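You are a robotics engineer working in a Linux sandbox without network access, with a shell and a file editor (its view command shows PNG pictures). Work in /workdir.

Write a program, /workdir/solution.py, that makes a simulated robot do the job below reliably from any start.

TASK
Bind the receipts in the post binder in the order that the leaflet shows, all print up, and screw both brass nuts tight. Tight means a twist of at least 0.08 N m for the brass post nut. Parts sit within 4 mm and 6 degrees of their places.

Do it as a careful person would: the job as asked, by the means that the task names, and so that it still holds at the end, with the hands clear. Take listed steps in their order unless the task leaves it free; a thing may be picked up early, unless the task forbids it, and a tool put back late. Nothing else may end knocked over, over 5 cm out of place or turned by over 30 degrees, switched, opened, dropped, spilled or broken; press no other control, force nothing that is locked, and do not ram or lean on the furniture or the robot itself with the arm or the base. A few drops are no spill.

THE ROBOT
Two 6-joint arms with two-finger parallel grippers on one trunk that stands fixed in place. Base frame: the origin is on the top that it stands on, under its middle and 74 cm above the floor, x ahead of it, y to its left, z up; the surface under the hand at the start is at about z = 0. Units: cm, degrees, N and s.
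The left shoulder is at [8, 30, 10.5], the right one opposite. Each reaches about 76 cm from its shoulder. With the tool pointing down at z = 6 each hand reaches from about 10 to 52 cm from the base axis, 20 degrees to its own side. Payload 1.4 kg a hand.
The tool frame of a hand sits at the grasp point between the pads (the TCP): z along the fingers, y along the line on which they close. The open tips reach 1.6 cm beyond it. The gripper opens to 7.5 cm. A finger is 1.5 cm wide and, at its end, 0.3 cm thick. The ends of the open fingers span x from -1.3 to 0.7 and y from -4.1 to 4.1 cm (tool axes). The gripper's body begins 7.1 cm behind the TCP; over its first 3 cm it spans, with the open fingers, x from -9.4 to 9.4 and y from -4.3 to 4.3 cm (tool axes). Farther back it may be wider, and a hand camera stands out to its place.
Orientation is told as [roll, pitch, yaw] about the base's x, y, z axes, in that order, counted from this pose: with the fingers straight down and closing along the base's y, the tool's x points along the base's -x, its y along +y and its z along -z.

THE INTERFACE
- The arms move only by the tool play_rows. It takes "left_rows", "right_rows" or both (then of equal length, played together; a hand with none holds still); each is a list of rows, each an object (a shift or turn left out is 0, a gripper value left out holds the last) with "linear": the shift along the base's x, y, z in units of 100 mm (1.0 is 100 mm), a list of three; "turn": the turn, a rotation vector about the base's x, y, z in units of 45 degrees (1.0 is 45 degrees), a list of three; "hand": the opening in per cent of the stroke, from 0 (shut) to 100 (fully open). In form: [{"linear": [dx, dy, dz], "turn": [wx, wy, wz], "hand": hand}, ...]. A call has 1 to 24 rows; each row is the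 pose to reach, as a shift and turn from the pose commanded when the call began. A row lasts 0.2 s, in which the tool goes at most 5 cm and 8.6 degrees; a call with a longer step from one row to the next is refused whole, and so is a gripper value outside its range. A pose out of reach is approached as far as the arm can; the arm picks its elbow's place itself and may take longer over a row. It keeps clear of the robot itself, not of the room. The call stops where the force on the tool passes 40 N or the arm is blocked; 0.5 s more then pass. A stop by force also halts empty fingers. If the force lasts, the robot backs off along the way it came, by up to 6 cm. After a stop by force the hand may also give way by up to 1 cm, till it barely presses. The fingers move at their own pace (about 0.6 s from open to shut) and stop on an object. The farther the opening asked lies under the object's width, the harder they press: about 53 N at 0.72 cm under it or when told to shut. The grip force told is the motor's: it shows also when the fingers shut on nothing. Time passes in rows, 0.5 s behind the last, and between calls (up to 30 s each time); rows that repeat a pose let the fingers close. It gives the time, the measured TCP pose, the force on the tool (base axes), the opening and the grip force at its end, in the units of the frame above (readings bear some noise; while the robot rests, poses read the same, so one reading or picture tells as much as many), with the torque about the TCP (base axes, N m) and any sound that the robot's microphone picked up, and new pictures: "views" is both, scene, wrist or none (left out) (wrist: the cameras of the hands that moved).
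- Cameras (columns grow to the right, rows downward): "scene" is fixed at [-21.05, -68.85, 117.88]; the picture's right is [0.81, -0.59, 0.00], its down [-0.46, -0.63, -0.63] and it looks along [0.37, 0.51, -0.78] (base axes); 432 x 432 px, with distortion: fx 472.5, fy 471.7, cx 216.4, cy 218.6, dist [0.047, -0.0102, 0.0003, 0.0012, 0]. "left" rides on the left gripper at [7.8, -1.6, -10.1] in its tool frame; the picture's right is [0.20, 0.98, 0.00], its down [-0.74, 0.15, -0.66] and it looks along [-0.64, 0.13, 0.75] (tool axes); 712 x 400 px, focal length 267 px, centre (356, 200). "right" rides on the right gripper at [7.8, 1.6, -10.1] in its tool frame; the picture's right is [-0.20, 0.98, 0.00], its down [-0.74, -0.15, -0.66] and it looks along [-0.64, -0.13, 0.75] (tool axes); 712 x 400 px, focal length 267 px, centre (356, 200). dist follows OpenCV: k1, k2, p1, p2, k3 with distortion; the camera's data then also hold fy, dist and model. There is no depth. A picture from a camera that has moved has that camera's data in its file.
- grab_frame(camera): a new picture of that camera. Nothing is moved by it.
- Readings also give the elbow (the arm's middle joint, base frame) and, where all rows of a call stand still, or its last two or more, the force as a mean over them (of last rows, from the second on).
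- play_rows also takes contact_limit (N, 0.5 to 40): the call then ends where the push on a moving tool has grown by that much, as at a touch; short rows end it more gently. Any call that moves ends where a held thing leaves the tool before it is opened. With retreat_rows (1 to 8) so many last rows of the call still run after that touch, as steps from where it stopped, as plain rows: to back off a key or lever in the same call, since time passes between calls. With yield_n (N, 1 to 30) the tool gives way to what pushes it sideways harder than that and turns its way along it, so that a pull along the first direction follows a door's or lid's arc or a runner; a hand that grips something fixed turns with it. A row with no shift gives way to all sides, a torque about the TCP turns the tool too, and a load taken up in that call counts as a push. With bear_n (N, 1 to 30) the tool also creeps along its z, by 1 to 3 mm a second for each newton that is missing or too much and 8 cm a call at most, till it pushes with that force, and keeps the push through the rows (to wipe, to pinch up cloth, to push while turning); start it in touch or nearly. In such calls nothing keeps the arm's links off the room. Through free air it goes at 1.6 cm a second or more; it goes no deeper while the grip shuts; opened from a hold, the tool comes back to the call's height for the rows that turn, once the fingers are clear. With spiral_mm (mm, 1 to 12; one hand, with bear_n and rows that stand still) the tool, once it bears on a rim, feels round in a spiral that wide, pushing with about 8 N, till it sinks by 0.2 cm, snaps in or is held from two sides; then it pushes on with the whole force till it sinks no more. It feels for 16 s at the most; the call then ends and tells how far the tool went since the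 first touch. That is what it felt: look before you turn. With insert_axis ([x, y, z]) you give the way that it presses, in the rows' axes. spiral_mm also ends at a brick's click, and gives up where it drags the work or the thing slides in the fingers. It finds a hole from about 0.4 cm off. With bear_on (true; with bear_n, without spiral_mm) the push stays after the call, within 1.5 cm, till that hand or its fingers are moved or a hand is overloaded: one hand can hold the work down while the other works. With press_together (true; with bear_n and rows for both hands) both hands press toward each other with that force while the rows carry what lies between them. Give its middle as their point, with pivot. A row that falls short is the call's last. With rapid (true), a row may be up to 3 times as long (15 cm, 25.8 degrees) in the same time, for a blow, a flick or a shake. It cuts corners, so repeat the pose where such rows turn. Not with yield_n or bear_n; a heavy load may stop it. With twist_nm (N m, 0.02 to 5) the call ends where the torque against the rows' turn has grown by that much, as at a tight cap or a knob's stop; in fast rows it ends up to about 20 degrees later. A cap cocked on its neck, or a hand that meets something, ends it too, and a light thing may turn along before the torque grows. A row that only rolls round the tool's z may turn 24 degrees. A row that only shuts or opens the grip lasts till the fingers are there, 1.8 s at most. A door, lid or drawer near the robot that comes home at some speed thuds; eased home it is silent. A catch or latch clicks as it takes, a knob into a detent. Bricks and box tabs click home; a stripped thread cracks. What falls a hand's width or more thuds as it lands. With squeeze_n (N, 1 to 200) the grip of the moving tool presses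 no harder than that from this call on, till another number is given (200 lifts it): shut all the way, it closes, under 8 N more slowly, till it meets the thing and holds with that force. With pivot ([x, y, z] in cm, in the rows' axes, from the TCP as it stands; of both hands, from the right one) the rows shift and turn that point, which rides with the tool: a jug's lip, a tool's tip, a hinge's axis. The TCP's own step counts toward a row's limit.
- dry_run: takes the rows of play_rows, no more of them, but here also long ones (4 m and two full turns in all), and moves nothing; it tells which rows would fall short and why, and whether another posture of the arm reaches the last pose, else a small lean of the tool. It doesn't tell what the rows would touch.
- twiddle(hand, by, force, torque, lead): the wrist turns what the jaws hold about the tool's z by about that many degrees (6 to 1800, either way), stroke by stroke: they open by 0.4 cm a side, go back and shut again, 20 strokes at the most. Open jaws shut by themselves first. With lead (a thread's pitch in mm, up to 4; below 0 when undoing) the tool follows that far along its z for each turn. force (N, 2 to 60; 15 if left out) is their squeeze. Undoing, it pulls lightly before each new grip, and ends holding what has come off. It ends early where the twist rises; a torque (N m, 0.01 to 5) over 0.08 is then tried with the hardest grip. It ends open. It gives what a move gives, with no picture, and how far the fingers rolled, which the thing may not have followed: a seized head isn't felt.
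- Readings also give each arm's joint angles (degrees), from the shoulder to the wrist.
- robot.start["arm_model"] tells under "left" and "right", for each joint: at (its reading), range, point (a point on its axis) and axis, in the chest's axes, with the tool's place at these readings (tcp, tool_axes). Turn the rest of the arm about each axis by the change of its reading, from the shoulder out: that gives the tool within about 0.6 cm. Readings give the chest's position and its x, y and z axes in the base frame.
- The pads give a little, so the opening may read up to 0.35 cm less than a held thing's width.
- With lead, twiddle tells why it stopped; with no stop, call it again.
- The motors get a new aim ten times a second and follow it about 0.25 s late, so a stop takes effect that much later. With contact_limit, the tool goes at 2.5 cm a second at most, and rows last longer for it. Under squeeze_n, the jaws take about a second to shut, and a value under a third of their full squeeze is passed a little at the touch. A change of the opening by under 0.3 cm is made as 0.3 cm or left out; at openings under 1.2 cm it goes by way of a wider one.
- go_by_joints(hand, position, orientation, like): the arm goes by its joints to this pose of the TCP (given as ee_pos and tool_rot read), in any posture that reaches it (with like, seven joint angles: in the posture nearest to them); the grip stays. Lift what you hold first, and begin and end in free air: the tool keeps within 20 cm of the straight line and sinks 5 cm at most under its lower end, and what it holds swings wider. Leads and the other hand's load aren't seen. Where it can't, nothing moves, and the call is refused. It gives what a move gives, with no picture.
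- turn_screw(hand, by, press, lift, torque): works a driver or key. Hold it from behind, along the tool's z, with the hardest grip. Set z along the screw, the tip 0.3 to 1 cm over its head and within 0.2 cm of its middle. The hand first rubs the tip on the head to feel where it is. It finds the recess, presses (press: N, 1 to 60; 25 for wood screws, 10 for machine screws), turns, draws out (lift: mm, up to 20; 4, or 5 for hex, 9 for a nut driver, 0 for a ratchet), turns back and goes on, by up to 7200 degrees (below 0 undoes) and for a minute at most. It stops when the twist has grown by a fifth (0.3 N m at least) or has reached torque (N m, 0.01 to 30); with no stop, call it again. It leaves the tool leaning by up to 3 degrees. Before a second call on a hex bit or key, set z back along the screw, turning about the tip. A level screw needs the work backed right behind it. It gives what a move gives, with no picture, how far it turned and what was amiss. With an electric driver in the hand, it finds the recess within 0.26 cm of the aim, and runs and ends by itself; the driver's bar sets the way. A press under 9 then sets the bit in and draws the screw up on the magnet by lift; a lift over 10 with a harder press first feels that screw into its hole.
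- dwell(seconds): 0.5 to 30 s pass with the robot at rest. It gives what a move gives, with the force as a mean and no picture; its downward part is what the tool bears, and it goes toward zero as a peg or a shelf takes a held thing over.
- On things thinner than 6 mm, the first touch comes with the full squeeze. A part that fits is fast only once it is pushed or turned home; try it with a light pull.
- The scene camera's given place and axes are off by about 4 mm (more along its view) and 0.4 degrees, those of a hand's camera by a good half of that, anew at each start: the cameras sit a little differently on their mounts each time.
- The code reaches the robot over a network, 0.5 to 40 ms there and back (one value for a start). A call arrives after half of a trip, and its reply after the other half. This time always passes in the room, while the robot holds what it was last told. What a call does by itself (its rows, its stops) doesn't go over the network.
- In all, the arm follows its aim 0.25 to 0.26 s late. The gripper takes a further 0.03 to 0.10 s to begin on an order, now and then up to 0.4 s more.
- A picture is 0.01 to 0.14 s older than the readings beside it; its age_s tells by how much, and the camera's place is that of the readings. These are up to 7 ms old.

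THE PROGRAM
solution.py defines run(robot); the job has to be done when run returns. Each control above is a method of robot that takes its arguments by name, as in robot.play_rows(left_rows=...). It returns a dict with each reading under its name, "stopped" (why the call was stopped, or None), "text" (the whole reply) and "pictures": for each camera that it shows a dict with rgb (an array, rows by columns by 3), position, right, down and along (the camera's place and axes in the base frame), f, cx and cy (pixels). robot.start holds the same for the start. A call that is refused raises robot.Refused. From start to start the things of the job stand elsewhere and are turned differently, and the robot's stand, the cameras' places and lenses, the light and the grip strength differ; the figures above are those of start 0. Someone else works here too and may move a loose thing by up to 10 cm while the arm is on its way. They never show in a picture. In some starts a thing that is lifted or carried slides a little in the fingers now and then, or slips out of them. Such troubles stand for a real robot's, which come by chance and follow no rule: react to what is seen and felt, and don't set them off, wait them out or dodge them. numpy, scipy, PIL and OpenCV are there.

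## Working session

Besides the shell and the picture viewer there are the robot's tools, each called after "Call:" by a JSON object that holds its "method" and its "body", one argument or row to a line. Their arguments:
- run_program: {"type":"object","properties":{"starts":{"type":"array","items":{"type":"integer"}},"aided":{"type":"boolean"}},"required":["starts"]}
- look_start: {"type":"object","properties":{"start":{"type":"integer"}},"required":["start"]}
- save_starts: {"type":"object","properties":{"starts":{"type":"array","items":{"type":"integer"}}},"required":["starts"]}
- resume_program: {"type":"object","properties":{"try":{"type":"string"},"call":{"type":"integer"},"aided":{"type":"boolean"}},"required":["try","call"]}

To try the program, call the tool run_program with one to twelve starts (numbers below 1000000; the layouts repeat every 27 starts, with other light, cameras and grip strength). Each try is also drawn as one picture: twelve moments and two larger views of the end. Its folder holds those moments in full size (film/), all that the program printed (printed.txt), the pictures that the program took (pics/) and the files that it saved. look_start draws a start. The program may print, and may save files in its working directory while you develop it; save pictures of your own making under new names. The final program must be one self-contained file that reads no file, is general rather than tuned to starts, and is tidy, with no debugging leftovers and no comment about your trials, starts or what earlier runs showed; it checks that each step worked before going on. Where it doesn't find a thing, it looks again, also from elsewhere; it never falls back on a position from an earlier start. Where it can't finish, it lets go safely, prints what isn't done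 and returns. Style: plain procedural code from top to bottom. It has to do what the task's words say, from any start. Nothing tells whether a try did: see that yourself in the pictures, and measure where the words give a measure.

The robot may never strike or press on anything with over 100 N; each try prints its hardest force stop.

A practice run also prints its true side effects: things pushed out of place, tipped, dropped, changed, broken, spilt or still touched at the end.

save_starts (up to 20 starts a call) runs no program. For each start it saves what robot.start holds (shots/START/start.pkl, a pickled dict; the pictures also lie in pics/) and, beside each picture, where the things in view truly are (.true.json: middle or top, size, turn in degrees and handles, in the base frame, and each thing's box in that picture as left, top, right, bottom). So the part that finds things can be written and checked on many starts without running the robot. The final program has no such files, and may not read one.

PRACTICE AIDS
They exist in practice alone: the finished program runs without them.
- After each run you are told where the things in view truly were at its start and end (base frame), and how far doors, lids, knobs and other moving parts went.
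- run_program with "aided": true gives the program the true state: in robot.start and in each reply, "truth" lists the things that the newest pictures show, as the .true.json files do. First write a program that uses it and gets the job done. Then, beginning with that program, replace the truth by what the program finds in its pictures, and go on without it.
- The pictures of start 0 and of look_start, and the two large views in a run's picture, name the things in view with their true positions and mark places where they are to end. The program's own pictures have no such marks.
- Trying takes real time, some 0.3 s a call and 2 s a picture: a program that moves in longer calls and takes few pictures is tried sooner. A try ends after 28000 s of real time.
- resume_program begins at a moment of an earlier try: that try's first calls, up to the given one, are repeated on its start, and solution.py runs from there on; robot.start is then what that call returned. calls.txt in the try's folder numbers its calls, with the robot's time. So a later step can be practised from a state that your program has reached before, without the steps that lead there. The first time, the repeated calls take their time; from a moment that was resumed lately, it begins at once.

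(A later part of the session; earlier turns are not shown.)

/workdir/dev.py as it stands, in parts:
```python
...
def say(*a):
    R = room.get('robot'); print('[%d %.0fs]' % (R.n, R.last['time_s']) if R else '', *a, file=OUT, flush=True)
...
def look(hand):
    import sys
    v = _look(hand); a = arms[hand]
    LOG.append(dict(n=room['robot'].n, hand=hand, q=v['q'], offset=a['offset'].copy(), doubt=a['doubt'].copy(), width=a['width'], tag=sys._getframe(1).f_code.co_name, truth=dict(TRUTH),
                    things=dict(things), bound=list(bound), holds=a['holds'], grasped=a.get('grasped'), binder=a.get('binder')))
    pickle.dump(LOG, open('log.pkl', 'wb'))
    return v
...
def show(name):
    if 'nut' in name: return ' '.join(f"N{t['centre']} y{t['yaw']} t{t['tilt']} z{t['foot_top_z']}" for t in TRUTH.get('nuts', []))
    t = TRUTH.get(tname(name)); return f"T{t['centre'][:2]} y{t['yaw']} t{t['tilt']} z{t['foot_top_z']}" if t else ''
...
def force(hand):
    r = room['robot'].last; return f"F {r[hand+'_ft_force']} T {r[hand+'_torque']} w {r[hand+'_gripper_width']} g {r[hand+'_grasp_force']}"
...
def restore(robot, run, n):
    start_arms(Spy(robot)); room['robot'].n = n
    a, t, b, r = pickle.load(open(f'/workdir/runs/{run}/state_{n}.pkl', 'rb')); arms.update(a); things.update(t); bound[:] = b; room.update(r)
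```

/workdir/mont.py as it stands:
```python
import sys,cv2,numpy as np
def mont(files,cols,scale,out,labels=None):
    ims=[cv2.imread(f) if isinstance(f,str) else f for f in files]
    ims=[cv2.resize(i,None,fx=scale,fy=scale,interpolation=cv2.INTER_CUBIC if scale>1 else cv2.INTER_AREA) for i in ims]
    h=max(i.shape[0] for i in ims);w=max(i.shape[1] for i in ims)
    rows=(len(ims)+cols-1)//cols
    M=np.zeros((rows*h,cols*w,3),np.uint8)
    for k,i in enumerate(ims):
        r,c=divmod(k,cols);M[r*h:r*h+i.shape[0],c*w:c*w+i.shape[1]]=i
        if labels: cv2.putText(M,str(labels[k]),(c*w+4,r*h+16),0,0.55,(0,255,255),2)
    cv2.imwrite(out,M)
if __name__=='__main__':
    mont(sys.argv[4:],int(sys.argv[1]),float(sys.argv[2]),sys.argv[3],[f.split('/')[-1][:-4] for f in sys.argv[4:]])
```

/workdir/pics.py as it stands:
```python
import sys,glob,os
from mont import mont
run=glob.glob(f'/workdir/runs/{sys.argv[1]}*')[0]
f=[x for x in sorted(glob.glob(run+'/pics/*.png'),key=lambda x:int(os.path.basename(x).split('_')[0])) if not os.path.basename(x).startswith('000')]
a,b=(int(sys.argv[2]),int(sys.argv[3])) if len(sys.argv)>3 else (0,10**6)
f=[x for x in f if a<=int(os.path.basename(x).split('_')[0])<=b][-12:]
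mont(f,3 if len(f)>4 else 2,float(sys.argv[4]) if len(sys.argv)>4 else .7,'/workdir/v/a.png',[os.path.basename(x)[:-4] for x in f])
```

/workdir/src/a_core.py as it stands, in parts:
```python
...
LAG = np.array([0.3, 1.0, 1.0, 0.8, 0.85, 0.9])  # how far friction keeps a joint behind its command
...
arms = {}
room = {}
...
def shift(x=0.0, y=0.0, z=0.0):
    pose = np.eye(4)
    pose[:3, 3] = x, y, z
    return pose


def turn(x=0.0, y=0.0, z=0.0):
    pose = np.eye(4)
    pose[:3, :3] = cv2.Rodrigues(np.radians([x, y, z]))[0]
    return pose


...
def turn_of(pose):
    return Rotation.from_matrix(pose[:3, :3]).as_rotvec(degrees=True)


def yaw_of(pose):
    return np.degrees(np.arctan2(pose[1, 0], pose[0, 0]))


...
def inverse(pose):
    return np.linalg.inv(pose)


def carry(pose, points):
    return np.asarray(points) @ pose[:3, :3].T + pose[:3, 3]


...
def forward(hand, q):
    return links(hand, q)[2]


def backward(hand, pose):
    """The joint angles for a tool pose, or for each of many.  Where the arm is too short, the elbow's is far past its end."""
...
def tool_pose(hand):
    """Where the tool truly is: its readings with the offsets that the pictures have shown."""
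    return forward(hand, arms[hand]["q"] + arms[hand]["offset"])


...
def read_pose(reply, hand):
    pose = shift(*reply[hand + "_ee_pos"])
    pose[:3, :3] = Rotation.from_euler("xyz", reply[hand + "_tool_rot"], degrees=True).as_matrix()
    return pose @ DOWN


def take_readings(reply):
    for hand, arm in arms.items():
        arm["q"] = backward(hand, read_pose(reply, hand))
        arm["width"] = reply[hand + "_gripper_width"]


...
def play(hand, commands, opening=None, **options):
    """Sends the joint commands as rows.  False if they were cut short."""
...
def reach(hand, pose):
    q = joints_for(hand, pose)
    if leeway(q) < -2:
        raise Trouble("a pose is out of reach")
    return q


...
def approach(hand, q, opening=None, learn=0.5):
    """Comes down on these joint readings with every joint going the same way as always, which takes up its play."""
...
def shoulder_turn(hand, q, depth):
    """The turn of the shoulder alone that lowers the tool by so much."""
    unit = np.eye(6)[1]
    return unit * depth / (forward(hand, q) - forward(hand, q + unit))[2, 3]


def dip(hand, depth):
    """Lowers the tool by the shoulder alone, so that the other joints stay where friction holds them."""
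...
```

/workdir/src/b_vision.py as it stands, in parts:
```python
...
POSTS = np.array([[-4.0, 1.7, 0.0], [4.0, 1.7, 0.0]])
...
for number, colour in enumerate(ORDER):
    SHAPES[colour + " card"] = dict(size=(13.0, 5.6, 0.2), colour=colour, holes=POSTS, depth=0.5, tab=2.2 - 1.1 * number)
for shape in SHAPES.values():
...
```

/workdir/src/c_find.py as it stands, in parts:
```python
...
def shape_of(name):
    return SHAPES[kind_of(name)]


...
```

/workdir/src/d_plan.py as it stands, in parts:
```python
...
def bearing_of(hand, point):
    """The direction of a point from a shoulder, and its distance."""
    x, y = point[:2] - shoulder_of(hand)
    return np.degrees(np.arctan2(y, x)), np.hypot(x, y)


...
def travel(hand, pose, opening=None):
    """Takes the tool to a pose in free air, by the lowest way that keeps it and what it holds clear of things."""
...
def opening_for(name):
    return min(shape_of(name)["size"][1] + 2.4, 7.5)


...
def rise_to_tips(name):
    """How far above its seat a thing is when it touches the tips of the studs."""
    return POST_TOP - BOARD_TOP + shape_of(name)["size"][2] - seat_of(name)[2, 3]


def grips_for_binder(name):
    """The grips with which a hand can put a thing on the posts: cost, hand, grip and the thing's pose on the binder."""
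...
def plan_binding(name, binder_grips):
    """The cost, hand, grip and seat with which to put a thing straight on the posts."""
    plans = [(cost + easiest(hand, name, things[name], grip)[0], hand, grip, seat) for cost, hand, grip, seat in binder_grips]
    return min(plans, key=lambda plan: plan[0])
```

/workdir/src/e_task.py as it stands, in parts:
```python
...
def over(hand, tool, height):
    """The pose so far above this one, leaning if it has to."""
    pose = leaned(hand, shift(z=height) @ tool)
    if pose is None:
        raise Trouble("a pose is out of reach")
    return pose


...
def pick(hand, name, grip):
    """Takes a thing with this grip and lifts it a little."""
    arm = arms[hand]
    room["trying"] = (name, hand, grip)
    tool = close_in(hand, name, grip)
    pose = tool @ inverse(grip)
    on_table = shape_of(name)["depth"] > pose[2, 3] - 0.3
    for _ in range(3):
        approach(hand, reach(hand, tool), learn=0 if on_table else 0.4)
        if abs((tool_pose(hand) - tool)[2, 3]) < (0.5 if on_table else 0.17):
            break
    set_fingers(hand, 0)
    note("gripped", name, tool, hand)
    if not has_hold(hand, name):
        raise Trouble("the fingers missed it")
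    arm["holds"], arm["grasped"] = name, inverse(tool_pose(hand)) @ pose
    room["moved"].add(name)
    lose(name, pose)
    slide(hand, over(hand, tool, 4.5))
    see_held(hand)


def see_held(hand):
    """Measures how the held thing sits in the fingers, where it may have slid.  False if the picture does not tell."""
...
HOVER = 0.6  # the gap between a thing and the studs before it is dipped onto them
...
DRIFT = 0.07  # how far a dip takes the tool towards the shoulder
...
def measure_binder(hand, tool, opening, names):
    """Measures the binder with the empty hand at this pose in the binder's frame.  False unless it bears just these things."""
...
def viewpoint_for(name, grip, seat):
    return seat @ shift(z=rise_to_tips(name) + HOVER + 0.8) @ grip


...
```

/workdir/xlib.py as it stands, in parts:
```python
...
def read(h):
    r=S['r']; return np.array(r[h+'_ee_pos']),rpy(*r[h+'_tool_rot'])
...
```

View /workdir/v/a.png

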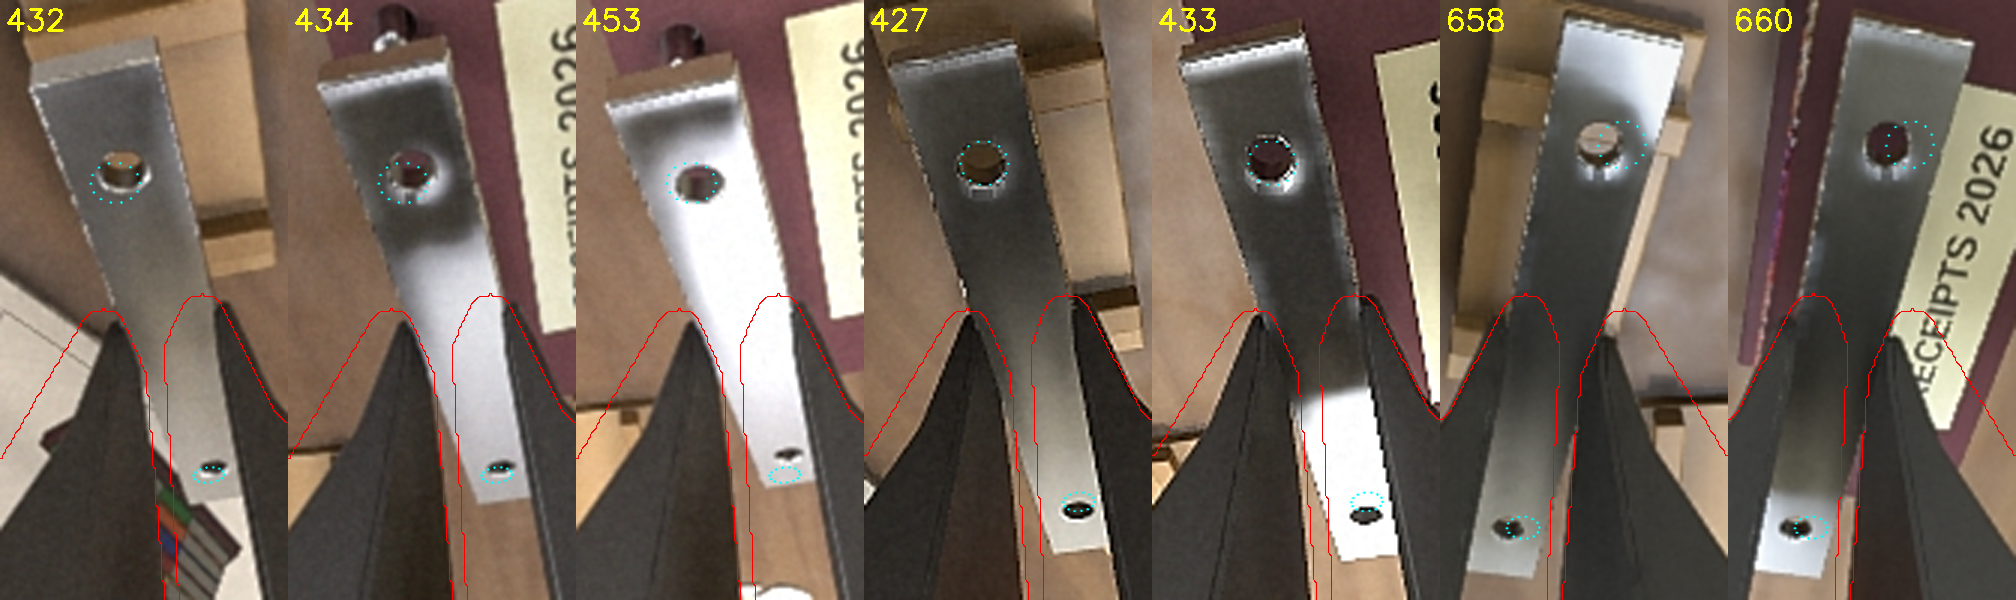

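```bash
cd /workdir; cat > t20.py <<'EOF'
import re,glob,sys,numpy as np
for d in sorted(glob.glob(f'runs/{sys.argv[1]}*')):
    out=[]
    for l in open(d+'/notes.txt'):
        if '== plan' in l: w=l.split();i=w.index('plan');out.append('| '+w[i+1][:2]+(w[i+2][0] if w[i+2] in('card','bundle') else '')+':'+[x for x in w if x in('left','right')][0][0]+w[w.index('lean')+1])
        m=re.search(r'dip \[(.*?)\] exp \[(.*?)\] gap (\S+) first (\S+) sunk (\S+)',l)
        if m:
            f,s=float(m[4]),float(m[5]);out.append('%d'%round(f*10) if f==s else '%d>%d'%(round(f*10),round(s*10)))
    print(d[-2:],' '.join(out))
EOF
python3 t20.py 018
```

```text
27 | grc:l0 -3 10>19 | grb:l0 12>24 | orc:l0 10>23 | orb:l0 10>22 | blc:l0 12>24 | blb:r8 9>20 | rec:l0 | rec:l8 8>9 8>9 8>9 11>22 | reb:l0 12>24 | yec:l0 8>9 7>8 8>8 11>24 | yeb:l0 7>8 8>20 | co:l8 8>9 8>14 0 10>18 | st:r16 2 3 3 3 3 3 11>13
29 | grc:r-0 8>8 10>20 | grb:r-0 9>20 | orc:l24 5 2 0 7>16 | orb:r-0 8>9 10>22 | blc:r-0 8>10 1 9>19 | blb:r-0 10>21 | rec:l24 10>19 | reb:r-10 10>21 | yec:r-0 12>24 | yeb:r-0 10>21 | co:l24 8>17 | st:r0 | st:r8 -1 2 0 9>11 0 10>11 10>12
30 | grc:l0 0 10>21 | grb:l0 9>22 | orc:l0 8>8 8>11 9>20 | orb:l0 | orb:l8 | orb:l0 8>10 9>18 | blc:l0 8>12 9>11 9>21 | blb:r16 12>13 9>21 | rec:l0 10>19 | reb:r16 0 0 0 7>8 6>9 0 7>8 0 0 0 0 0 -1 -1 | reb:l16 0 9>22
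32 | grc:l0 -2 -2 -1 -1 -3 -3 -2 -2 -3 -2 -2 -3 -2 -2 | grc:l-10 | grc:l-20 | grc:l-0 | grc:l0
38 | grc:l0 8>20 | grb:l-0 10>23 | orc:l0 9>10 2 9>13 8>10 9>10 9>10 2 2 9>10 9>13 10>10 10>21 | orb:l0 9>13 10>13 9>10 9>20 | blc:l0 9>20 | blb:l-0 9>10 9>10 8>11 2 8>9 7>9 7>9 9>20 | rec:l8 11>23 | reb:l-20 8>18 | yec:l0 9>10 10>13 1 9>11 1 9>12 10>13 1 9>12 2 2 2 2 10>11 | yec:l-10 9>13 9>20 | yeb:l0 9>12 9>10 9>10 0 1 9>9 9>10 10>22 | co:l0 9>10 8>12 9>10 10>20 | st:l0 8>9 8>15 | fi:l0 | fi:l8 | fi:l-10 5
41 | grc:r0 14>26 | grb:r-0 10>22
44 | grc:l0 9>10 10>11 9>10 10>11 9>10 9>10 11>21 | grb:l-20 9>21 | orc:l0 10>22 | orb:l-0 9>22 | blc:l0 10>21 | blb:l-0 9>21 | rec:l8 11>23 | reb:l-0 | reb:l0 | reb:l8 | reb:l-10
51 | grc:l0 1 9>20 | grb:r16 9>9 7>9 10>19 | orc:l0 8>18 | orb:l0 9>12 10>11 10>21 | blc:l0 10>12 11>24 | blb:r16 8>9 8>20 | rec:l0 11>21 | reb:l0 12>26
```

```bash
cd /workdir; grep -n " dip " runs/018_start38/notes.txt | sed -n 3,5p | cut -c1-120;  grep -n "== plan orange card" -A9 runs/018_start38/notes.txt | cut -c1-170; grep -n "== plan green card" -A8 runs/018_start44/notes.txt | cut -c1-170; ls runs/018_start44 | grep state | tr '\n' ' '
```

```text
37:[118 263s] dip [-0.04  0.04] exp [0.04 0.04] gap 0.65 first 0.94 sunk 1.01 
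39:[122 269s] dip [0.05 0.13] exp [0.04 0.04] gap 0.45 first 0.21 sunk 0.21 
41:[128 280s] dip [ 0.07 -0.06] exp [0.04 0.04] gap 0.62 first 0.89 sunk 1.30 
30:[101 228s] == plan orange card left straight lean 0 along -0 [-0.   0.   1.3] [ 0. -0.  0.] from [44.   18.39  0.2 ] [  0.   0. -60.]
31-[104 235s] top green bundle ag 0.96 seen 0.95 d [ 0.1  -0.37 -0.1 ] [ 0.03 -0.07 -0.2 ] T[32.4, 37.9] y-90.0 t0 z[0.9, 1.8] T[32.4, 37.4] y-90.0 t0 z[0.0, 8.3]
32-[104 235s] studs  [ 1.25 -2.5   1.   -1.  ] [0.48 0.71] [-0.12  0.03  0.02  0.15]
33-[107 242s] close orange card [-0.28  0.24  0.  ] [ 0.    0.   -0.46] T[45.3, 18.0] y-59.0 t0 z[0.0, 0.2]
34-[109 246s] gripped [ 0.02 -0.09  0.1 ] F [-0.2, 1.0, 4.8] T [-0.11, 0.18, -0.1] w 5.47 g 54.9
35-[111 248s] held orange card ag 0.95 seen 0.77 d [-0.01 -0.24  0.04] [-0.47  0.03  0.21] T[45.0, 17.8] y-58.0 t1 z[3.3, 3.8] 
36-[113 252s] held orange card ag 0.99 seen 0.77 d [ 0.  0. -0.] [-0.21 -0.09 -0.05] T[32.3, 37.3] y-90.0 t1 z[10.7, 11.1] 
37-[118 263s] dip [-0.04  0.04] exp [0.04 0.04] gap 0.65 first 0.94 sunk 1.01 
38-[120 265s] held orange card ag 0.98 seen 0.77 d [-0.   -0.    0.01] [ 0.02  0.37 -0.03] T[32.5, 37.4] y-90.0 t3 z[9.5, 10.1] 
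39-[122 269s] dip [0.05 0.13] exp [0.04 0.04] gap 0.45 first 0.21 sunk 0.21 
3:[62 160s] == plan green card left straight lean 0 along -0 [-0.   0.   0.2] [ 0.  0. -0.] from [13.91 68.78  1.5 ] [ 0.    0.   13.01]
4-[64 164s] top board ag 0.81 seen 0.97 d [-0.98  0.25 -0.47] [-0.77  2.23 -2.14] T[32.5, 37.4] y-90.0 t0 z[0.0, 8.3] 
5-[67 172s] top board ag 0.72 seen 0.92 d [0.49 0.08 0.18] [ 0.22 -0.15 -0.99] T[32.5, 37.4] y-90.0 t0 z[0.0, 8.3] 
6-[67 172s] studs  [ 0.75 -4.5  -0.5  -1.25] [0.57 0.67] [-0.24 -0.07  0.09 -0.17]
7-[71 180s] close green card [ 0.49 -0.17  0.02] [0.   0.   0.53] T[15.0, 68.5] y17.0 t0 z[1.3, 1.5]
8-[73 184s] gripped [-0.08 -0.12 -0.11] F [-1.4, -1.5, 4.1] T [-0.15, -0.22, -0.08] w 5.49 g 58.2
9-[75 186s] held green card ag 0.89 seen 0.74 d [-0.05  0.09 -0.02] [-0.24  0.06  0.17] T[15.0, 68.6] y16.0 t1 z[5.1, 5.6] 
10-[77 191s] held green card ag 0.98 seen 0.74 d [ 0.   -0.    0.03] [ 0.11  0.07 -0.04] T[32.1, 37.4] y-90.0 t1 z[10.5, 10.9] 
11-[82 202s] dip [0.12 0.07] exp [0.07 0.02] gap 0.70 first 0.93 sunk 1.01 
state_117.pkl state_137.pkl state_150.pkl state_169.pkl state_189.pkl state_211.pkl state_234.pkl state_259.pkl state_269.pkl state_275.pkl state_286.pkl state_298.pkl state_307.pkl state_315.pkl state_323.pkl state_62.pkl 
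```

```bash
cd /workdir; cat > s3.py <<'EOF'
def wiggle(hand, kind):
    arm = arms[hand]; base = backward(hand, arm['aim']); E = np.eye(6)
    if kind == 'press': dip(hand, 3.5)
    elif kind == 'j6': play(hand, [base + E[5] * a for a in (2.2, 2.2, -2.2, -2.2, 2.8, 2.8, -2.8, -2.8, 1, 0)])
    elif kind == 'circle':
        t = np.arange(22); r = np.minimum(1.0 + t * .1, 2.4) * (t < 20)
        play(hand, [base + a * (E[3] * np.cos(k * 1.1) + E[4] * np.sin(k * 1.1) + E[5] * np.sin(k * 1.9)) for k, a in zip(t, r)])
    elif kind == 'hop':
        u = shoulder_turn(hand, arm['q'], 1.0); rows = []; base = arm['q'] + arm['bias']
        for k in range(4):
            w = 1.15 * (E[3] * np.cos(k * 2.4) + E[4] * np.sin(k * 2.4) + E[5] * np.sin(k * 1.9))
            rows += [base - .45 * u - np.sign(u) * LAG] * 2 + [base + w - .3 * u, base + .2 * u + np.sign(u) * LAG, base + .6 * u + np.sign(u) * LAG, base + .7 * u + np.sign(u) * LAG]
        play(hand, rows)
    elif kind == 'spiral':
        r = room['robot'].play_rows(**{hand + '_rows': [{}]}, bear_n=6, spiral_mm=3, insert_axis=[0, 0, -1]); take_readings(r); arm['aim'] = read_pose(r, hand)

def experiment(hand, seat, kinds, count):
    arm = arms[hand]; name = arm["holds"]; arm.update(arm["station"]); rng = np.random.default_rng(1)
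    touching = arm["binder"] @ seat @ shift(z=rise_to_tips(name)); holes = shape_of(name)["holes"]
    travel(hand, over(hand, touching @ inverse(arm["grasped"]), HOVER + 1.7))
    expected = DRIFT * turn(z=bearing_of(hand, touching[:3, 3])[0])[:2, 0]; k = 0; miss = 0
    def depth(): return (touching - tool_pose(hand) @ arm["grasped"])[2, 3]
    for _ in range(count):
        before = arm['grasped']; see_held(hand); slid = inverse(before) @ arm['grasped']
        q = reach(hand, shift(*expected + rng.normal(0, .02 + .04 * miss, 2)) @ touching @ inverse(arm["grasped"]))
        approach(hand, q - shoulder_turn(hand, q, HOVER), learn=0.4)
        gap = -depth()
        landing = forward(hand, arm["q"] + arm["offset"] + shoulder_turn(hand, arm["q"], gap)) @ arm["grasped"]
        offset = (carry(landing, holes) - carry(touching, holes))[:, :2].mean(axis=0)
        dip(hand, gap + 1.0); res = [depth()]; kind = ''
        if res[0] > .5:
            miss = 0; expected = .6 * expected + .4 * offset
            dip(hand, 1.2); res.append(depth())
            if res[1] < 1.5:
                kind = kinds[k % len(kinds)]; k += 1; wiggle(hand, kind); res.append(depth()); f = force(hand)[:24]
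                if res[-1] < 1.5: dip(hand, 1.0); res.append(depth())
                kind += ' ' + f
        else: miss += 1
        say('X', offset, 'yaw %.1f' % yaw_of(inverse(touching) @ landing), np.array(res), kind, 'slid', slid[:3, 3], '%.1f' % turn_of(slid)[1], show('board')[:22])
        dip(hand, -depth() - HOVER - 0.8)
        if miss > 5: break

def run(robot):
    restore(robot, RUN, CALL)
    grips = grips_for_binder(NAME); cost, hand, grip, seat = plan_binding(NAME, grips)
    measure_binder(hand, viewpoint_for(NAME, grip, seat), opening_for(NAME), bound)
    pick(hand, NAME, grip)
    experiment(hand, seat, KINDS, COUNT)
EOF
echo "RUN,CALL,NAME,KINDS,COUNT='018_start44',62,'green card',['press','j6','circle','hop'],36" > s3p.py; ./mk s3.py s3p.py
```

```text
(no output)
```

Call:
{"method": "resume_program", "body": {
  "try": "018_start44",
  "call": 62,
  "aided": true
}}

```text
start 44: the program crashed; ended at 185 s after 12 calls; force stops 1, the hardest at 40 N; side effects: none; picture: runs/021_start44/film.png
truly, at the start (base frame, cm): green tab card middle [15.0, 68.5, 1.4], turned 17.0 degrees; green banded receipt bundle middle [18.6, 39.2, 0.5], turned -170.0 degrees; orange tab card middle [46.8, 62.3, 1.4], turned 1.0 degrees; orange banded receipt bundle middle [19.6, 14.5, 0.5], turned 178.0 degrees; blue tab card middle [20.0, 52.1, 1.4], turned 17.0 degrees; blue banded receipt bundle middle [28.2, -0.2, 0.5], turned 24.0 degrees; red tab card middle [47.0, 53.7, 1.4], turned 1.0 degrees; red banded receipt bundle middle [18.8, 30.0, 0.5], turned -8.0 degrees; yellow tab card middle [17.5, 60.3, 1.4], turned 17.0 degrees; yellow banded receipt bundle middle [42.9, 21.0, 0.5], turned -170.0 degrees; binder front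 cover middle [45.9, 70.8, 1.6], turned 1.0 degrees; steel clamp strip middle [43.5, 41.6, 1.6], turned -98.0 degrees; brass post nut middle [42.4, 13.8, 0.7], turned 30.0 degrees; brass post nut middle [53.1, -1.5, 0.7], turned 66.0 degrees; card rest middle [16.8, 60.1, 0.7], turned -73.0 degrees; blue gear middle [33.5, -23.0, 0.9], turned -90.0 degrees
truly, at the end (base frame, cm): green tab card middle [15.3, 67.5, 1.4], turned 16.0 degrees; green banded receipt bundle middle [18.6, 39.2, 0.5], turned -170.0 degrees; orange tab card middle [46.8, 62.3, 1.4], turned 1.0 degrees; orange banded receipt bundle middle [19.6, 14.5, 0.5], turned 178.0 degrees; blue tab card middle [20.0, 52.1, 1.4], turned 17.0 degrees; blue banded receipt bundle middle [28.2, -0.2, 0.5], turned 24.0 degrees; red tab card middle [47.0, 53.7, 1.4], turned 1.0 degrees; red banded receipt bundle middle [18.8, 30.0, 0.5], turned -8.0 degrees; yellow tab card middle [17.5, 60.3, 1.4], turned 17.0 degrees; yellow banded receipt bundle middle [42.9, 21.0, 0.5], turned -170.0 degrees; binder front cover middle [45.9, 70.8, 1.6], turned 1.0 degrees; steel clamp strip middle [43.5, 41.6, 1.6], turned -98.0 degrees; brass post nut middle [42.4, 13.8, 0.7], turned 30.0 degrees; brass post nut middle [53.1, -1.5, 0.7], turned 66.0 degrees; card rest middle [16.8, 60.1, 0.7], turned -73.0 degrees; black gear middle [25.5, -23.0, 1.0], turned -90.0 degrees
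Traceback (most recent call last):
  File "solution.py", line 1511, in run
    pick(hand, NAME, grip)
    ~~~~^^^^^^^^^^^^^^^^^^
  File "solution.py", line 1075, in pick
    slide(hand, over(hand, tool, 4.5))
    ~~~~~^^^^^^^^^^^^^^^^^^^^^^^^^^^^^
  File "solution.py", line 228, in slide
    raise Trouble("a move was stopped")
<run_path>.Trouble: a move was stopped
```

```bash
cd /workdir; grep -E " X |!!" runs/021*/notes.txt | sed 's/ [0-9]*s\]/]/; s/  */ /g' | cut -c1-170 | head -50
```

```text
[74] !! play_rows stopped in row 3 (left hand): the force on the tool passed its limit at 40 N (the readings are from after the stop); the commanded pose is now the measu
```

```bash
cd /workdir; cut -c1-330 runs/021*/notes.txt | head; python3 pics.py 021 0 999 .9; ls runs/021*/film
```

```text
[64 164s] top board ag 0.85 seen 0.97 d [-0.97  0.23 -0.45] [-0.81  1.85 -2.19] T[32.5, 37.4] y-90.0 t0 z[0.0, 8.3] 
[67 171s] top board ag 0.72 seen 0.92 d [0.5  0.11 0.16] [ 0.15 -0.17 -0.95] T[32.5, 37.4] y-90.0 t0 z[0.0, 8.3] 
[67 171s] studs  [ 0.25 -3.5  -0.75 -0.75] [0.59 0.69] [-0.19 -0.08  0.09 -0.16]
[71 180s] close green card [ 0.49 -0.04  0.02] [0.   0.   0.49] T[15.0, 68.5] y17.0 t0 z[1.3, 1.5]
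[73 184s] gripped [-0.06 -0.03  0.14] F [-0.3, 2.3, 4.4] T [-0.21, -0.18, -0.06] w 5.47 g 57.3
[74 185s]    !! play_rows stopped in row 3 (left hand): the force on the tool passed its limit at 40 N (the readings are from after the stop); the commanded pose is now the measured one ['stopped in row 3 (left hand): the force on the tool passed its limit at 40 N (the readings are from after the stop); the commanded pose is now
00_0s.png
01_12s.png
02_30s.png
03_46s.png
04_56s.png
05_68s.png
06_90s.png
07_110s.png
08_126s.png
09_143s.png
10_171s.png
11_185s.png
```

View /workdir/runs/021_start44/film.png

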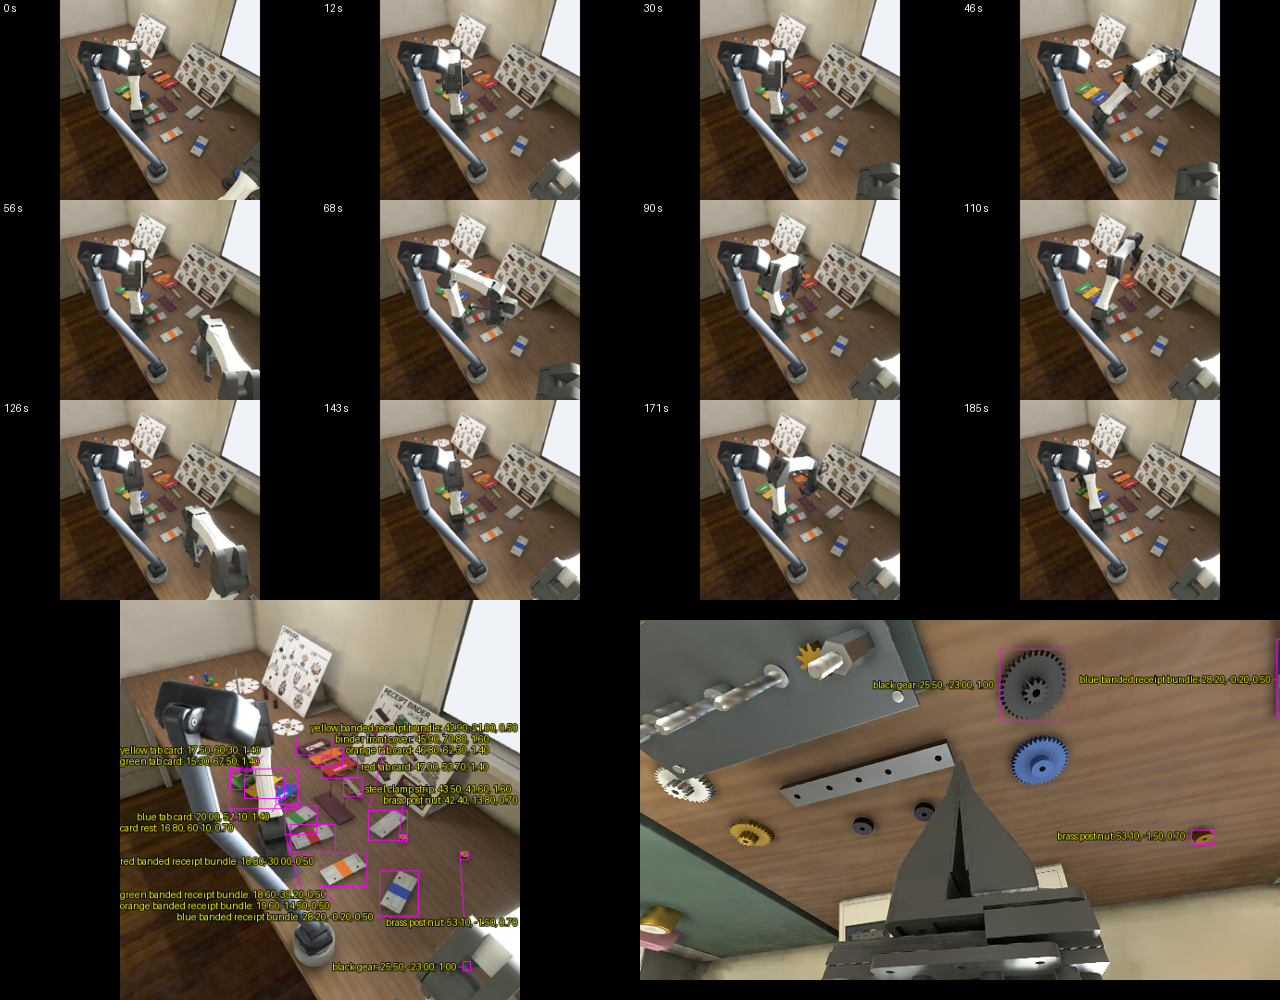

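```bash
cd /workdir; tail -1 runs/021*/notes.txt | cut -c300-900; cat > s4.py <<'EOF'
def run(robot):
    restore(robot, '018_start44', 62); hand='left'; R=room['robot']
    print(robot.start['text']); take_readings(robot.start); arms[hand]['aim']=read_pose(robot.start,hand)
    look(hand); print(show('green card'))
    r = R.dwell(seconds=1); print(r['text'][:400])
    robot.grab_frame(camera='scene')
EOF
./mk s4.py
```

```text
top); the commanded pose is now the measured one']
```

Call:
{"method": "resume_program", "body": {
  "try": "021_start44",
  "call": 74,
  "aided": true
}}

```text
start 44: the program ran to its end; ended at 187 s after 3 calls; force stops 1, the hardest at 40 N; side effects: none; picture: runs/022_start44/film.png
truly, at the start (base frame, cm): green tab card middle [15.0, 68.5, 1.4], turned 17.0 degrees; green banded receipt bundle middle [18.6, 39.2, 0.5], turned -170.0 degrees; orange tab card middle [46.8, 62.3, 1.4], turned 1.0 degrees; orange banded receipt bundle middle [19.6, 14.5, 0.5], turned 178.0 degrees; blue tab card middle [20.0, 52.1, 1.4], turned 17.0 degrees; blue banded receipt bundle middle [28.2, -0.2, 0.5], turned 24.0 degrees; red tab card middle [47.0, 53.7, 1.4], turned 1.0 degrees; red banded receipt bundle middle [18.8, 30.0, 0.5], turned -8.0 degrees; yellow tab card middle [17.5, 60.3, 1.4], turned 17.0 degrees; yellow banded receipt bundle middle [42.9, 21.0, 0.5], turned -170.0 degrees; binder front cover middle [45.9, 70.8, 1.6], turned 1.0 degrees; steel clamp strip middle [43.5, 41.6, 1.6], turned -98.0 degrees; brass post nut middle [42.4, 13.8, 0.7], turned 30.0 degrees; brass post nut middle [53.1, -1.5, 0.7], turned 66.0 degrees; card rest middle [16.8, 60.1, 0.7], turned -73.0 degrees; blue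 gear middle [33.5, -23.0, 0.9], turned -90.0 degrees
truly, at the end (base frame, cm): green tab card middle [15.3, 67.5, 1.4], turned 16.0 degrees; green banded receipt bundle middle [18.6, 39.2, 0.5], turned -170.0 degrees; orange tab card middle [46.8, 62.3, 1.4], turned 1.0 degrees; orange banded receipt bundle middle [19.6, 14.5, 0.5], turned 178.0 degrees; blue tab card middle [20.0, 52.1, 1.4], turned 17.0 degrees; blue banded receipt bundle middle [28.2, -0.2, 0.5], turned 24.0 degrees; red tab card middle [47.0, 53.7, 1.4], turned 1.0 degrees; red banded receipt bundle middle [18.8, 30.0, 0.5], turned -8.0 degrees; yellow tab card middle [17.5, 60.3, 1.4], turned 17.0 degrees; yellow banded receipt bundle middle [42.9, 21.0, 0.5], turned -170.0 degrees; binder front cover middle [45.9, 70.8, 1.6], turned 1.0 degrees; steel clamp strip middle [43.5, 41.6, 1.6], turned -98.0 degrees; brass post nut middle [42.4, 13.8, 0.7], turned 30.0 degrees; brass post nut middle [53.1, -1.5, 0.7], turned 66.0 degrees; card rest middle [16.8, 60.1, 0.7], turned -73.0 degrees; black gear middle [25.5, -23.0, 1.0], turned -90.0 degrees
time_s: 185.1
left_ee_pos: [13.46, 69.06, 4.31]
left_tool_rot: [3.4, 1.4, 16.2]
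left_ft_force: [0.7, 3.1, 1.8]
left_torque: [-0.05, 0.02, -0.03]
left_gripper_width: 2.47
left_grasp_force: 0.0
left_joint angles: [-72.6, 32.7, 0.0, 81.3, 63.9, 93.0, -56.5]
left_elbow: [10.91, 45.5, 32.69]
right_ee_pos: [24.77, -29.32, 12.86]
right_tool_rot: [2.2, 0.0, -0.8]
right_ft_force: [0.8, 0.4, -0.1]
right_torque: [-0.01, 0.03, 0.0]
right_gripper_width: 0.0
right_grasp_force: 44.8
right_joint angles: [-0.1, -8.9, 0.0, 112.0, 76.9, 87.8, 0.7]
right_elbow: [3.9, -30.0, 36.6]
left joints allow a turn about the tool's z of: [60.0, -180.0]
chest position: [0.02, 0.0, 10.51]
chest axes: [[1.0, 0.0, 0.0], [0.0, 1.0, 0.0], [0.0, 0.0, 1.0]]
stops so far: 1, the hardest at 40 N
stopped in row 3 (left hand): the force on the tool passed its limit at 40 N (the readings are from after the stop); the commanded pose is now the measured one
T[15.3, 67.5] y16.0 t0 z[1.3, 1.5]
time_s: 186.7
left_ee_pos: [13.46, 69.1, 4.19]
left_tool_rot: [3.5, 1.3, 16.2]
left_ft_force: [0.7, 4.8, 1.2]
left_mean force: [0.98, 4.42, 2.22]
left_torque: [-0.1, 0.03, -0.01]
left_gripper_width: 0.0
left_grasp_force: 45.1
left_joint angles: [-72.6, 32.7, 0.0, 81.6, 63.5, 93.0, -56.5]
left_elbow: [10.91, 45.5, 32.69]
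right_ee_pos: [24.76, -29.31, 12.86]
right_tool_rot: [2.2, 0.0, -0.8]
right_ft
```

```bash
cd /workdir; cut -c1-250 runs/022*/printed.txt | head -40; python3 -c "
from mont import mont
import glob
f=sorted(glob.glob('runs/021*/pics/*left.png'))[-1:]+sorted(glob.glob('runs/022*/pics/*left.png'))[-1:]
print(f);mont(f,2,1,'v/a.png')"
```

```text
time_s: 185.1
left_ee_pos: [13.46, 69.06, 4.31]
left_tool_rot: [3.4, 1.4, 16.2]
left_ft_force: [0.7, 3.1, 1.8]
left_torque: [-0.05, 0.02, -0.03]
left_gripper_width: 2.47
left_grasp_force: 0.0
left_joint angles: [-72.6, 32.7, 0.0, 81.3, 63.9, 93.0, -56.5]
left_elbow: [10.91, 45.5, 32.69]
right_ee_pos: [24.77, -29.32, 12.86]
right_tool_rot: [2.2, 0.0, -0.8]
right_ft_force: [0.8, 0.4, -0.1]
right_torque: [-0.01, 0.03, 0.0]
right_gripper_width: 0.0
right_grasp_force: 44.8
right_joint angles: [-0.1, -8.9, 0.0, 112.0, 76.9, 87.8, 0.7]
right_elbow: [3.9, -30.0, 36.6]
left joints allow a turn about the tool's z of: [60.0, -180.0]
chest position: [0.02, 0.0, 10.51]
chest axes: [[1.0, 0.0, 0.0], [0.0, 1.0, 0.0], [0.0, 0.0, 1.0]]
stops so far: 1, the hardest at 40 N
stopped in row 3 (left hand): the force on the tool passed its limit at 40 N (the readings are from after the stop); the commanded pose is now the measured one
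T[15.3, 67.5] y16.0 t0 z[1.3, 1.5]
time_s: 186.7
left_ee_pos: [13.46, 69.1, 4.19]
left_tool_rot: [3.5, 1.3, 16.2]
left_ft_force: [0.7, 4.8, 1.2]
left_mean force: [0.98, 4.42, 2.22]
left_torque: [-0.1, 0.03, -0.01]
left_gripper_width: 0.0
left_grasp_force: 45.1
left_joint angles: [-72.6, 32.7, 0.0, 81.6, 63.5, 93.0, -56.5]
left_elbow: [10.91, 45.5, 32.69]
right_ee_pos: [24.76, -29.31, 12.86]
right_tool_rot: [2.2, 0.0, -0.8]
right_ft
['runs/021_start44/pics/095_left.png', 'runs/022_start44/pics/102_left.png']
```

View /workdir/v/a.png

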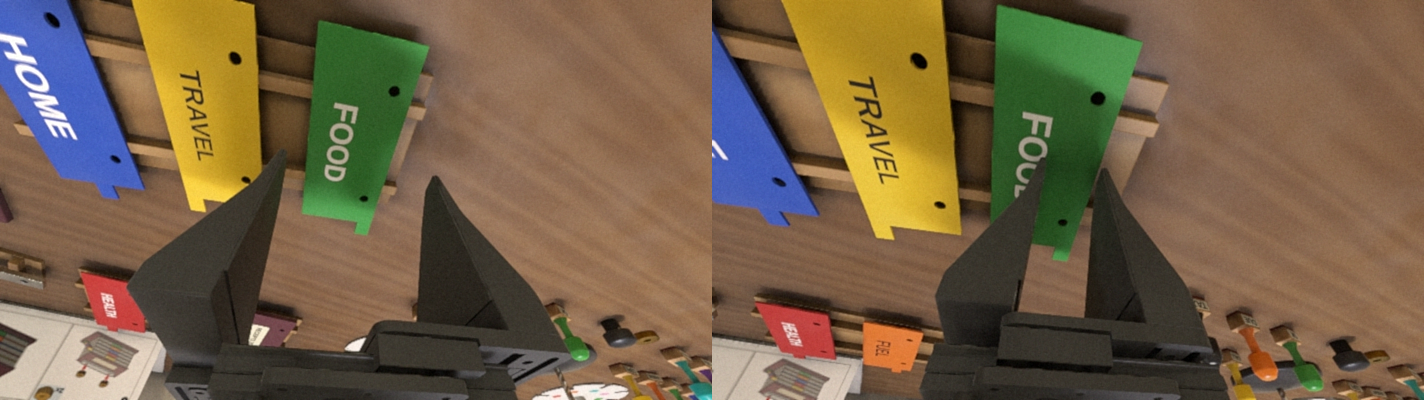

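```bash
cd /workdir; python3 - <<'EOF'
s=open('src/e_task.py').read()
s=s.replace("if abs((tool_pose(hand) - tool)[2, 3]) < (0.5 if on_table else 0.17):","if abs((tool_pose(hand) - tool)[2, 3] + 0.05) < (0.5 if on_table else 0.14):")
open('src/e_task.py','w').write(s)
s=open('src/b_vision.py').read()
s=s.replace("holes=POSTS, depth=0.5, tab","holes=POSTS, depth=0.55, tab")
open('src/b_vision.py','w').write(s)
EOF
./mk s3.py s3p.py
```

```text
(no output)
```

Call:
{"method": "resume_program", "body": {
  "try": "018_start44",
  "call": 62
}}

```text
start 44: the program ran to its end; ended at 303 s after 82 calls; force stops 0; side effects: rb card green is still touched; picture: runs/023_start44/film.png
truly, at the start (base frame, cm): green tab card middle [15.0, 68.5, 1.4], turned 17.0 degrees; green banded receipt bundle middle [18.6, 39.2, 0.5], turned -170.0 degrees; orange tab card middle [46.8, 62.3, 1.4], turned 1.0 degrees; orange banded receipt bundle middle [19.6, 14.5, 0.5], turned 178.0 degrees; blue tab card middle [20.0, 52.1, 1.4], turned 17.0 degrees; blue banded receipt bundle middle [28.2, -0.2, 0.5], turned 24.0 degrees; red tab card middle [47.0, 53.7, 1.4], turned 1.0 degrees; red banded receipt bundle middle [18.8, 30.0, 0.5], turned -8.0 degrees; yellow tab card middle [17.5, 60.3, 1.4], turned 17.0 degrees; yellow banded receipt bundle middle [42.9, 21.0, 0.5], turned -170.0 degrees; binder front cover middle [45.9, 70.8, 1.6], turned 1.0 degrees; steel clamp strip middle [43.5, 41.6, 1.6], turned -98.0 degrees; brass post nut middle [42.4, 13.8, 0.7], turned 30.0 degrees; brass post nut middle [53.1, -1.5, 0.7], turned 66.0 degrees; card rest middle [16.8, 60.1, 0.7], turned -73.0 degrees; blue gear middle [33.5, -23.0, 0.9], turned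 -90.0 degrees
truly, at the end (base frame, cm): green tab card middle [32.8, 37.4, 10.0], turned -90.0 degrees; green banded receipt bundle middle [18.6, 39.2, 0.5], turned -170.0 degrees; orange tab card middle [46.8, 62.3, 1.4], turned 1.0 degrees; orange banded receipt bundle middle [19.6, 14.5, 0.5], turned 178.0 degrees; blue tab card middle [20.0, 52.1, 1.4], turned 17.0 degrees; blue banded receipt bundle middle [28.2, -0.2, 0.5], turned 24.0 degrees; red tab card middle [47.0, 53.7, 1.4], turned 1.0 degrees; red banded receipt bundle middle [18.8, 30.0, 0.5], turned -8.0 degrees; yellow tab card middle [17.5, 60.3, 1.4], turned 17.0 degrees; yellow banded receipt bundle middle [42.9, 21.0, 0.5], turned -170.0 degrees; binder front cover middle [45.9, 70.8, 1.6], turned 1.0 degrees; steel clamp strip middle [43.5, 41.6, 1.6], turned -98.0 degrees; brass post nut middle [42.4, 13.8, 0.7], turned 30.0 degrees; brass post nut middle [53.1, -1.5, 0.7], turned 66.0 degrees; binder back board middle [32.7, 37.4, 4.1], turned -90.0 degrees; black gear middle [25.5, -23.0, 1.0], turned -90.0 degrees
```

```bash
cd /workdir; grep -E " X |!!" runs/023*/notes.txt | sed 's/ [0-9]*s\]/]/; s/  */ /g' | cut -c1-170 | head -50
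```

```text
[79] X [0.04 0.18] yaw 0.4 [0.15] slid [-0. -0. 0.03] 0.1 
[85] X [ 0.02 -0.1 ] yaw 0.1 [0.94 1.07 4.09] press F [0.4, -0.2, 3.3] T [0. slid [-0. -0.01 0.02] -0.1 
[89] X [0.01 0.08] yaw 0.3 [0.11] slid [-0. 0. 0.] 0.1 
[93] X [-0.05 -0.07] yaw -0.1 [0.13] slid [-0. -0. 0.] -0.3 
[100] X [ 0.16 -0.04] yaw 0.1 [0.92 0.99 1.01 1.04] j6 F [-4.8, 0.2, 7.8] T [-0 slid [-0. 0. 0.] -0.1 
[107] X [ 0.11 -0.02] yaw -0.1 [0.92 0.96 0.99 0.99] circle F [-3.1, -0.7, 6.6] T [- slid [-0. 0. 0.] -0.1 
[113] X [ 0.11 -0.06] yaw -0.1 [0.92 1. 1.7 ] hop F [-4.7, 0.9, -0.8] T [- slid [ 0. 0. -0.] -0.2 
[119] X [ 0.07 -0.04] yaw -0.2 [0.95 1.01 4.47] press F [1.8, 0.6, 1.7] T [0.0 slid [ 0. -0. 0.01] 0.0 
[123] X [ 0.14 -0.13] yaw -0.0 [0.13] slid [-0.01 0. 0.03] -3.0 
[127] X [ 0.05 -0.01] yaw 0.1 [0.15] slid [ 0. -0. -0.01] -0.1 
[131] X [ 0.08 -0.11] yaw -0.1 [0.14] slid [-0. 0. 0.] -0.1 
[135] X [0.23 0.08] yaw 0.1 [0.14] slid [-0. -0. 0.] -0.1 
[139] X [-0.37 -0.42] yaw 0.1 [0.13] slid [-0. -0. 0.] -0.2 
[143] X [ 0.16 -0.07] yaw 0.1 [0.19] slid [-0. 0.01 -0.01] -0.2 
```

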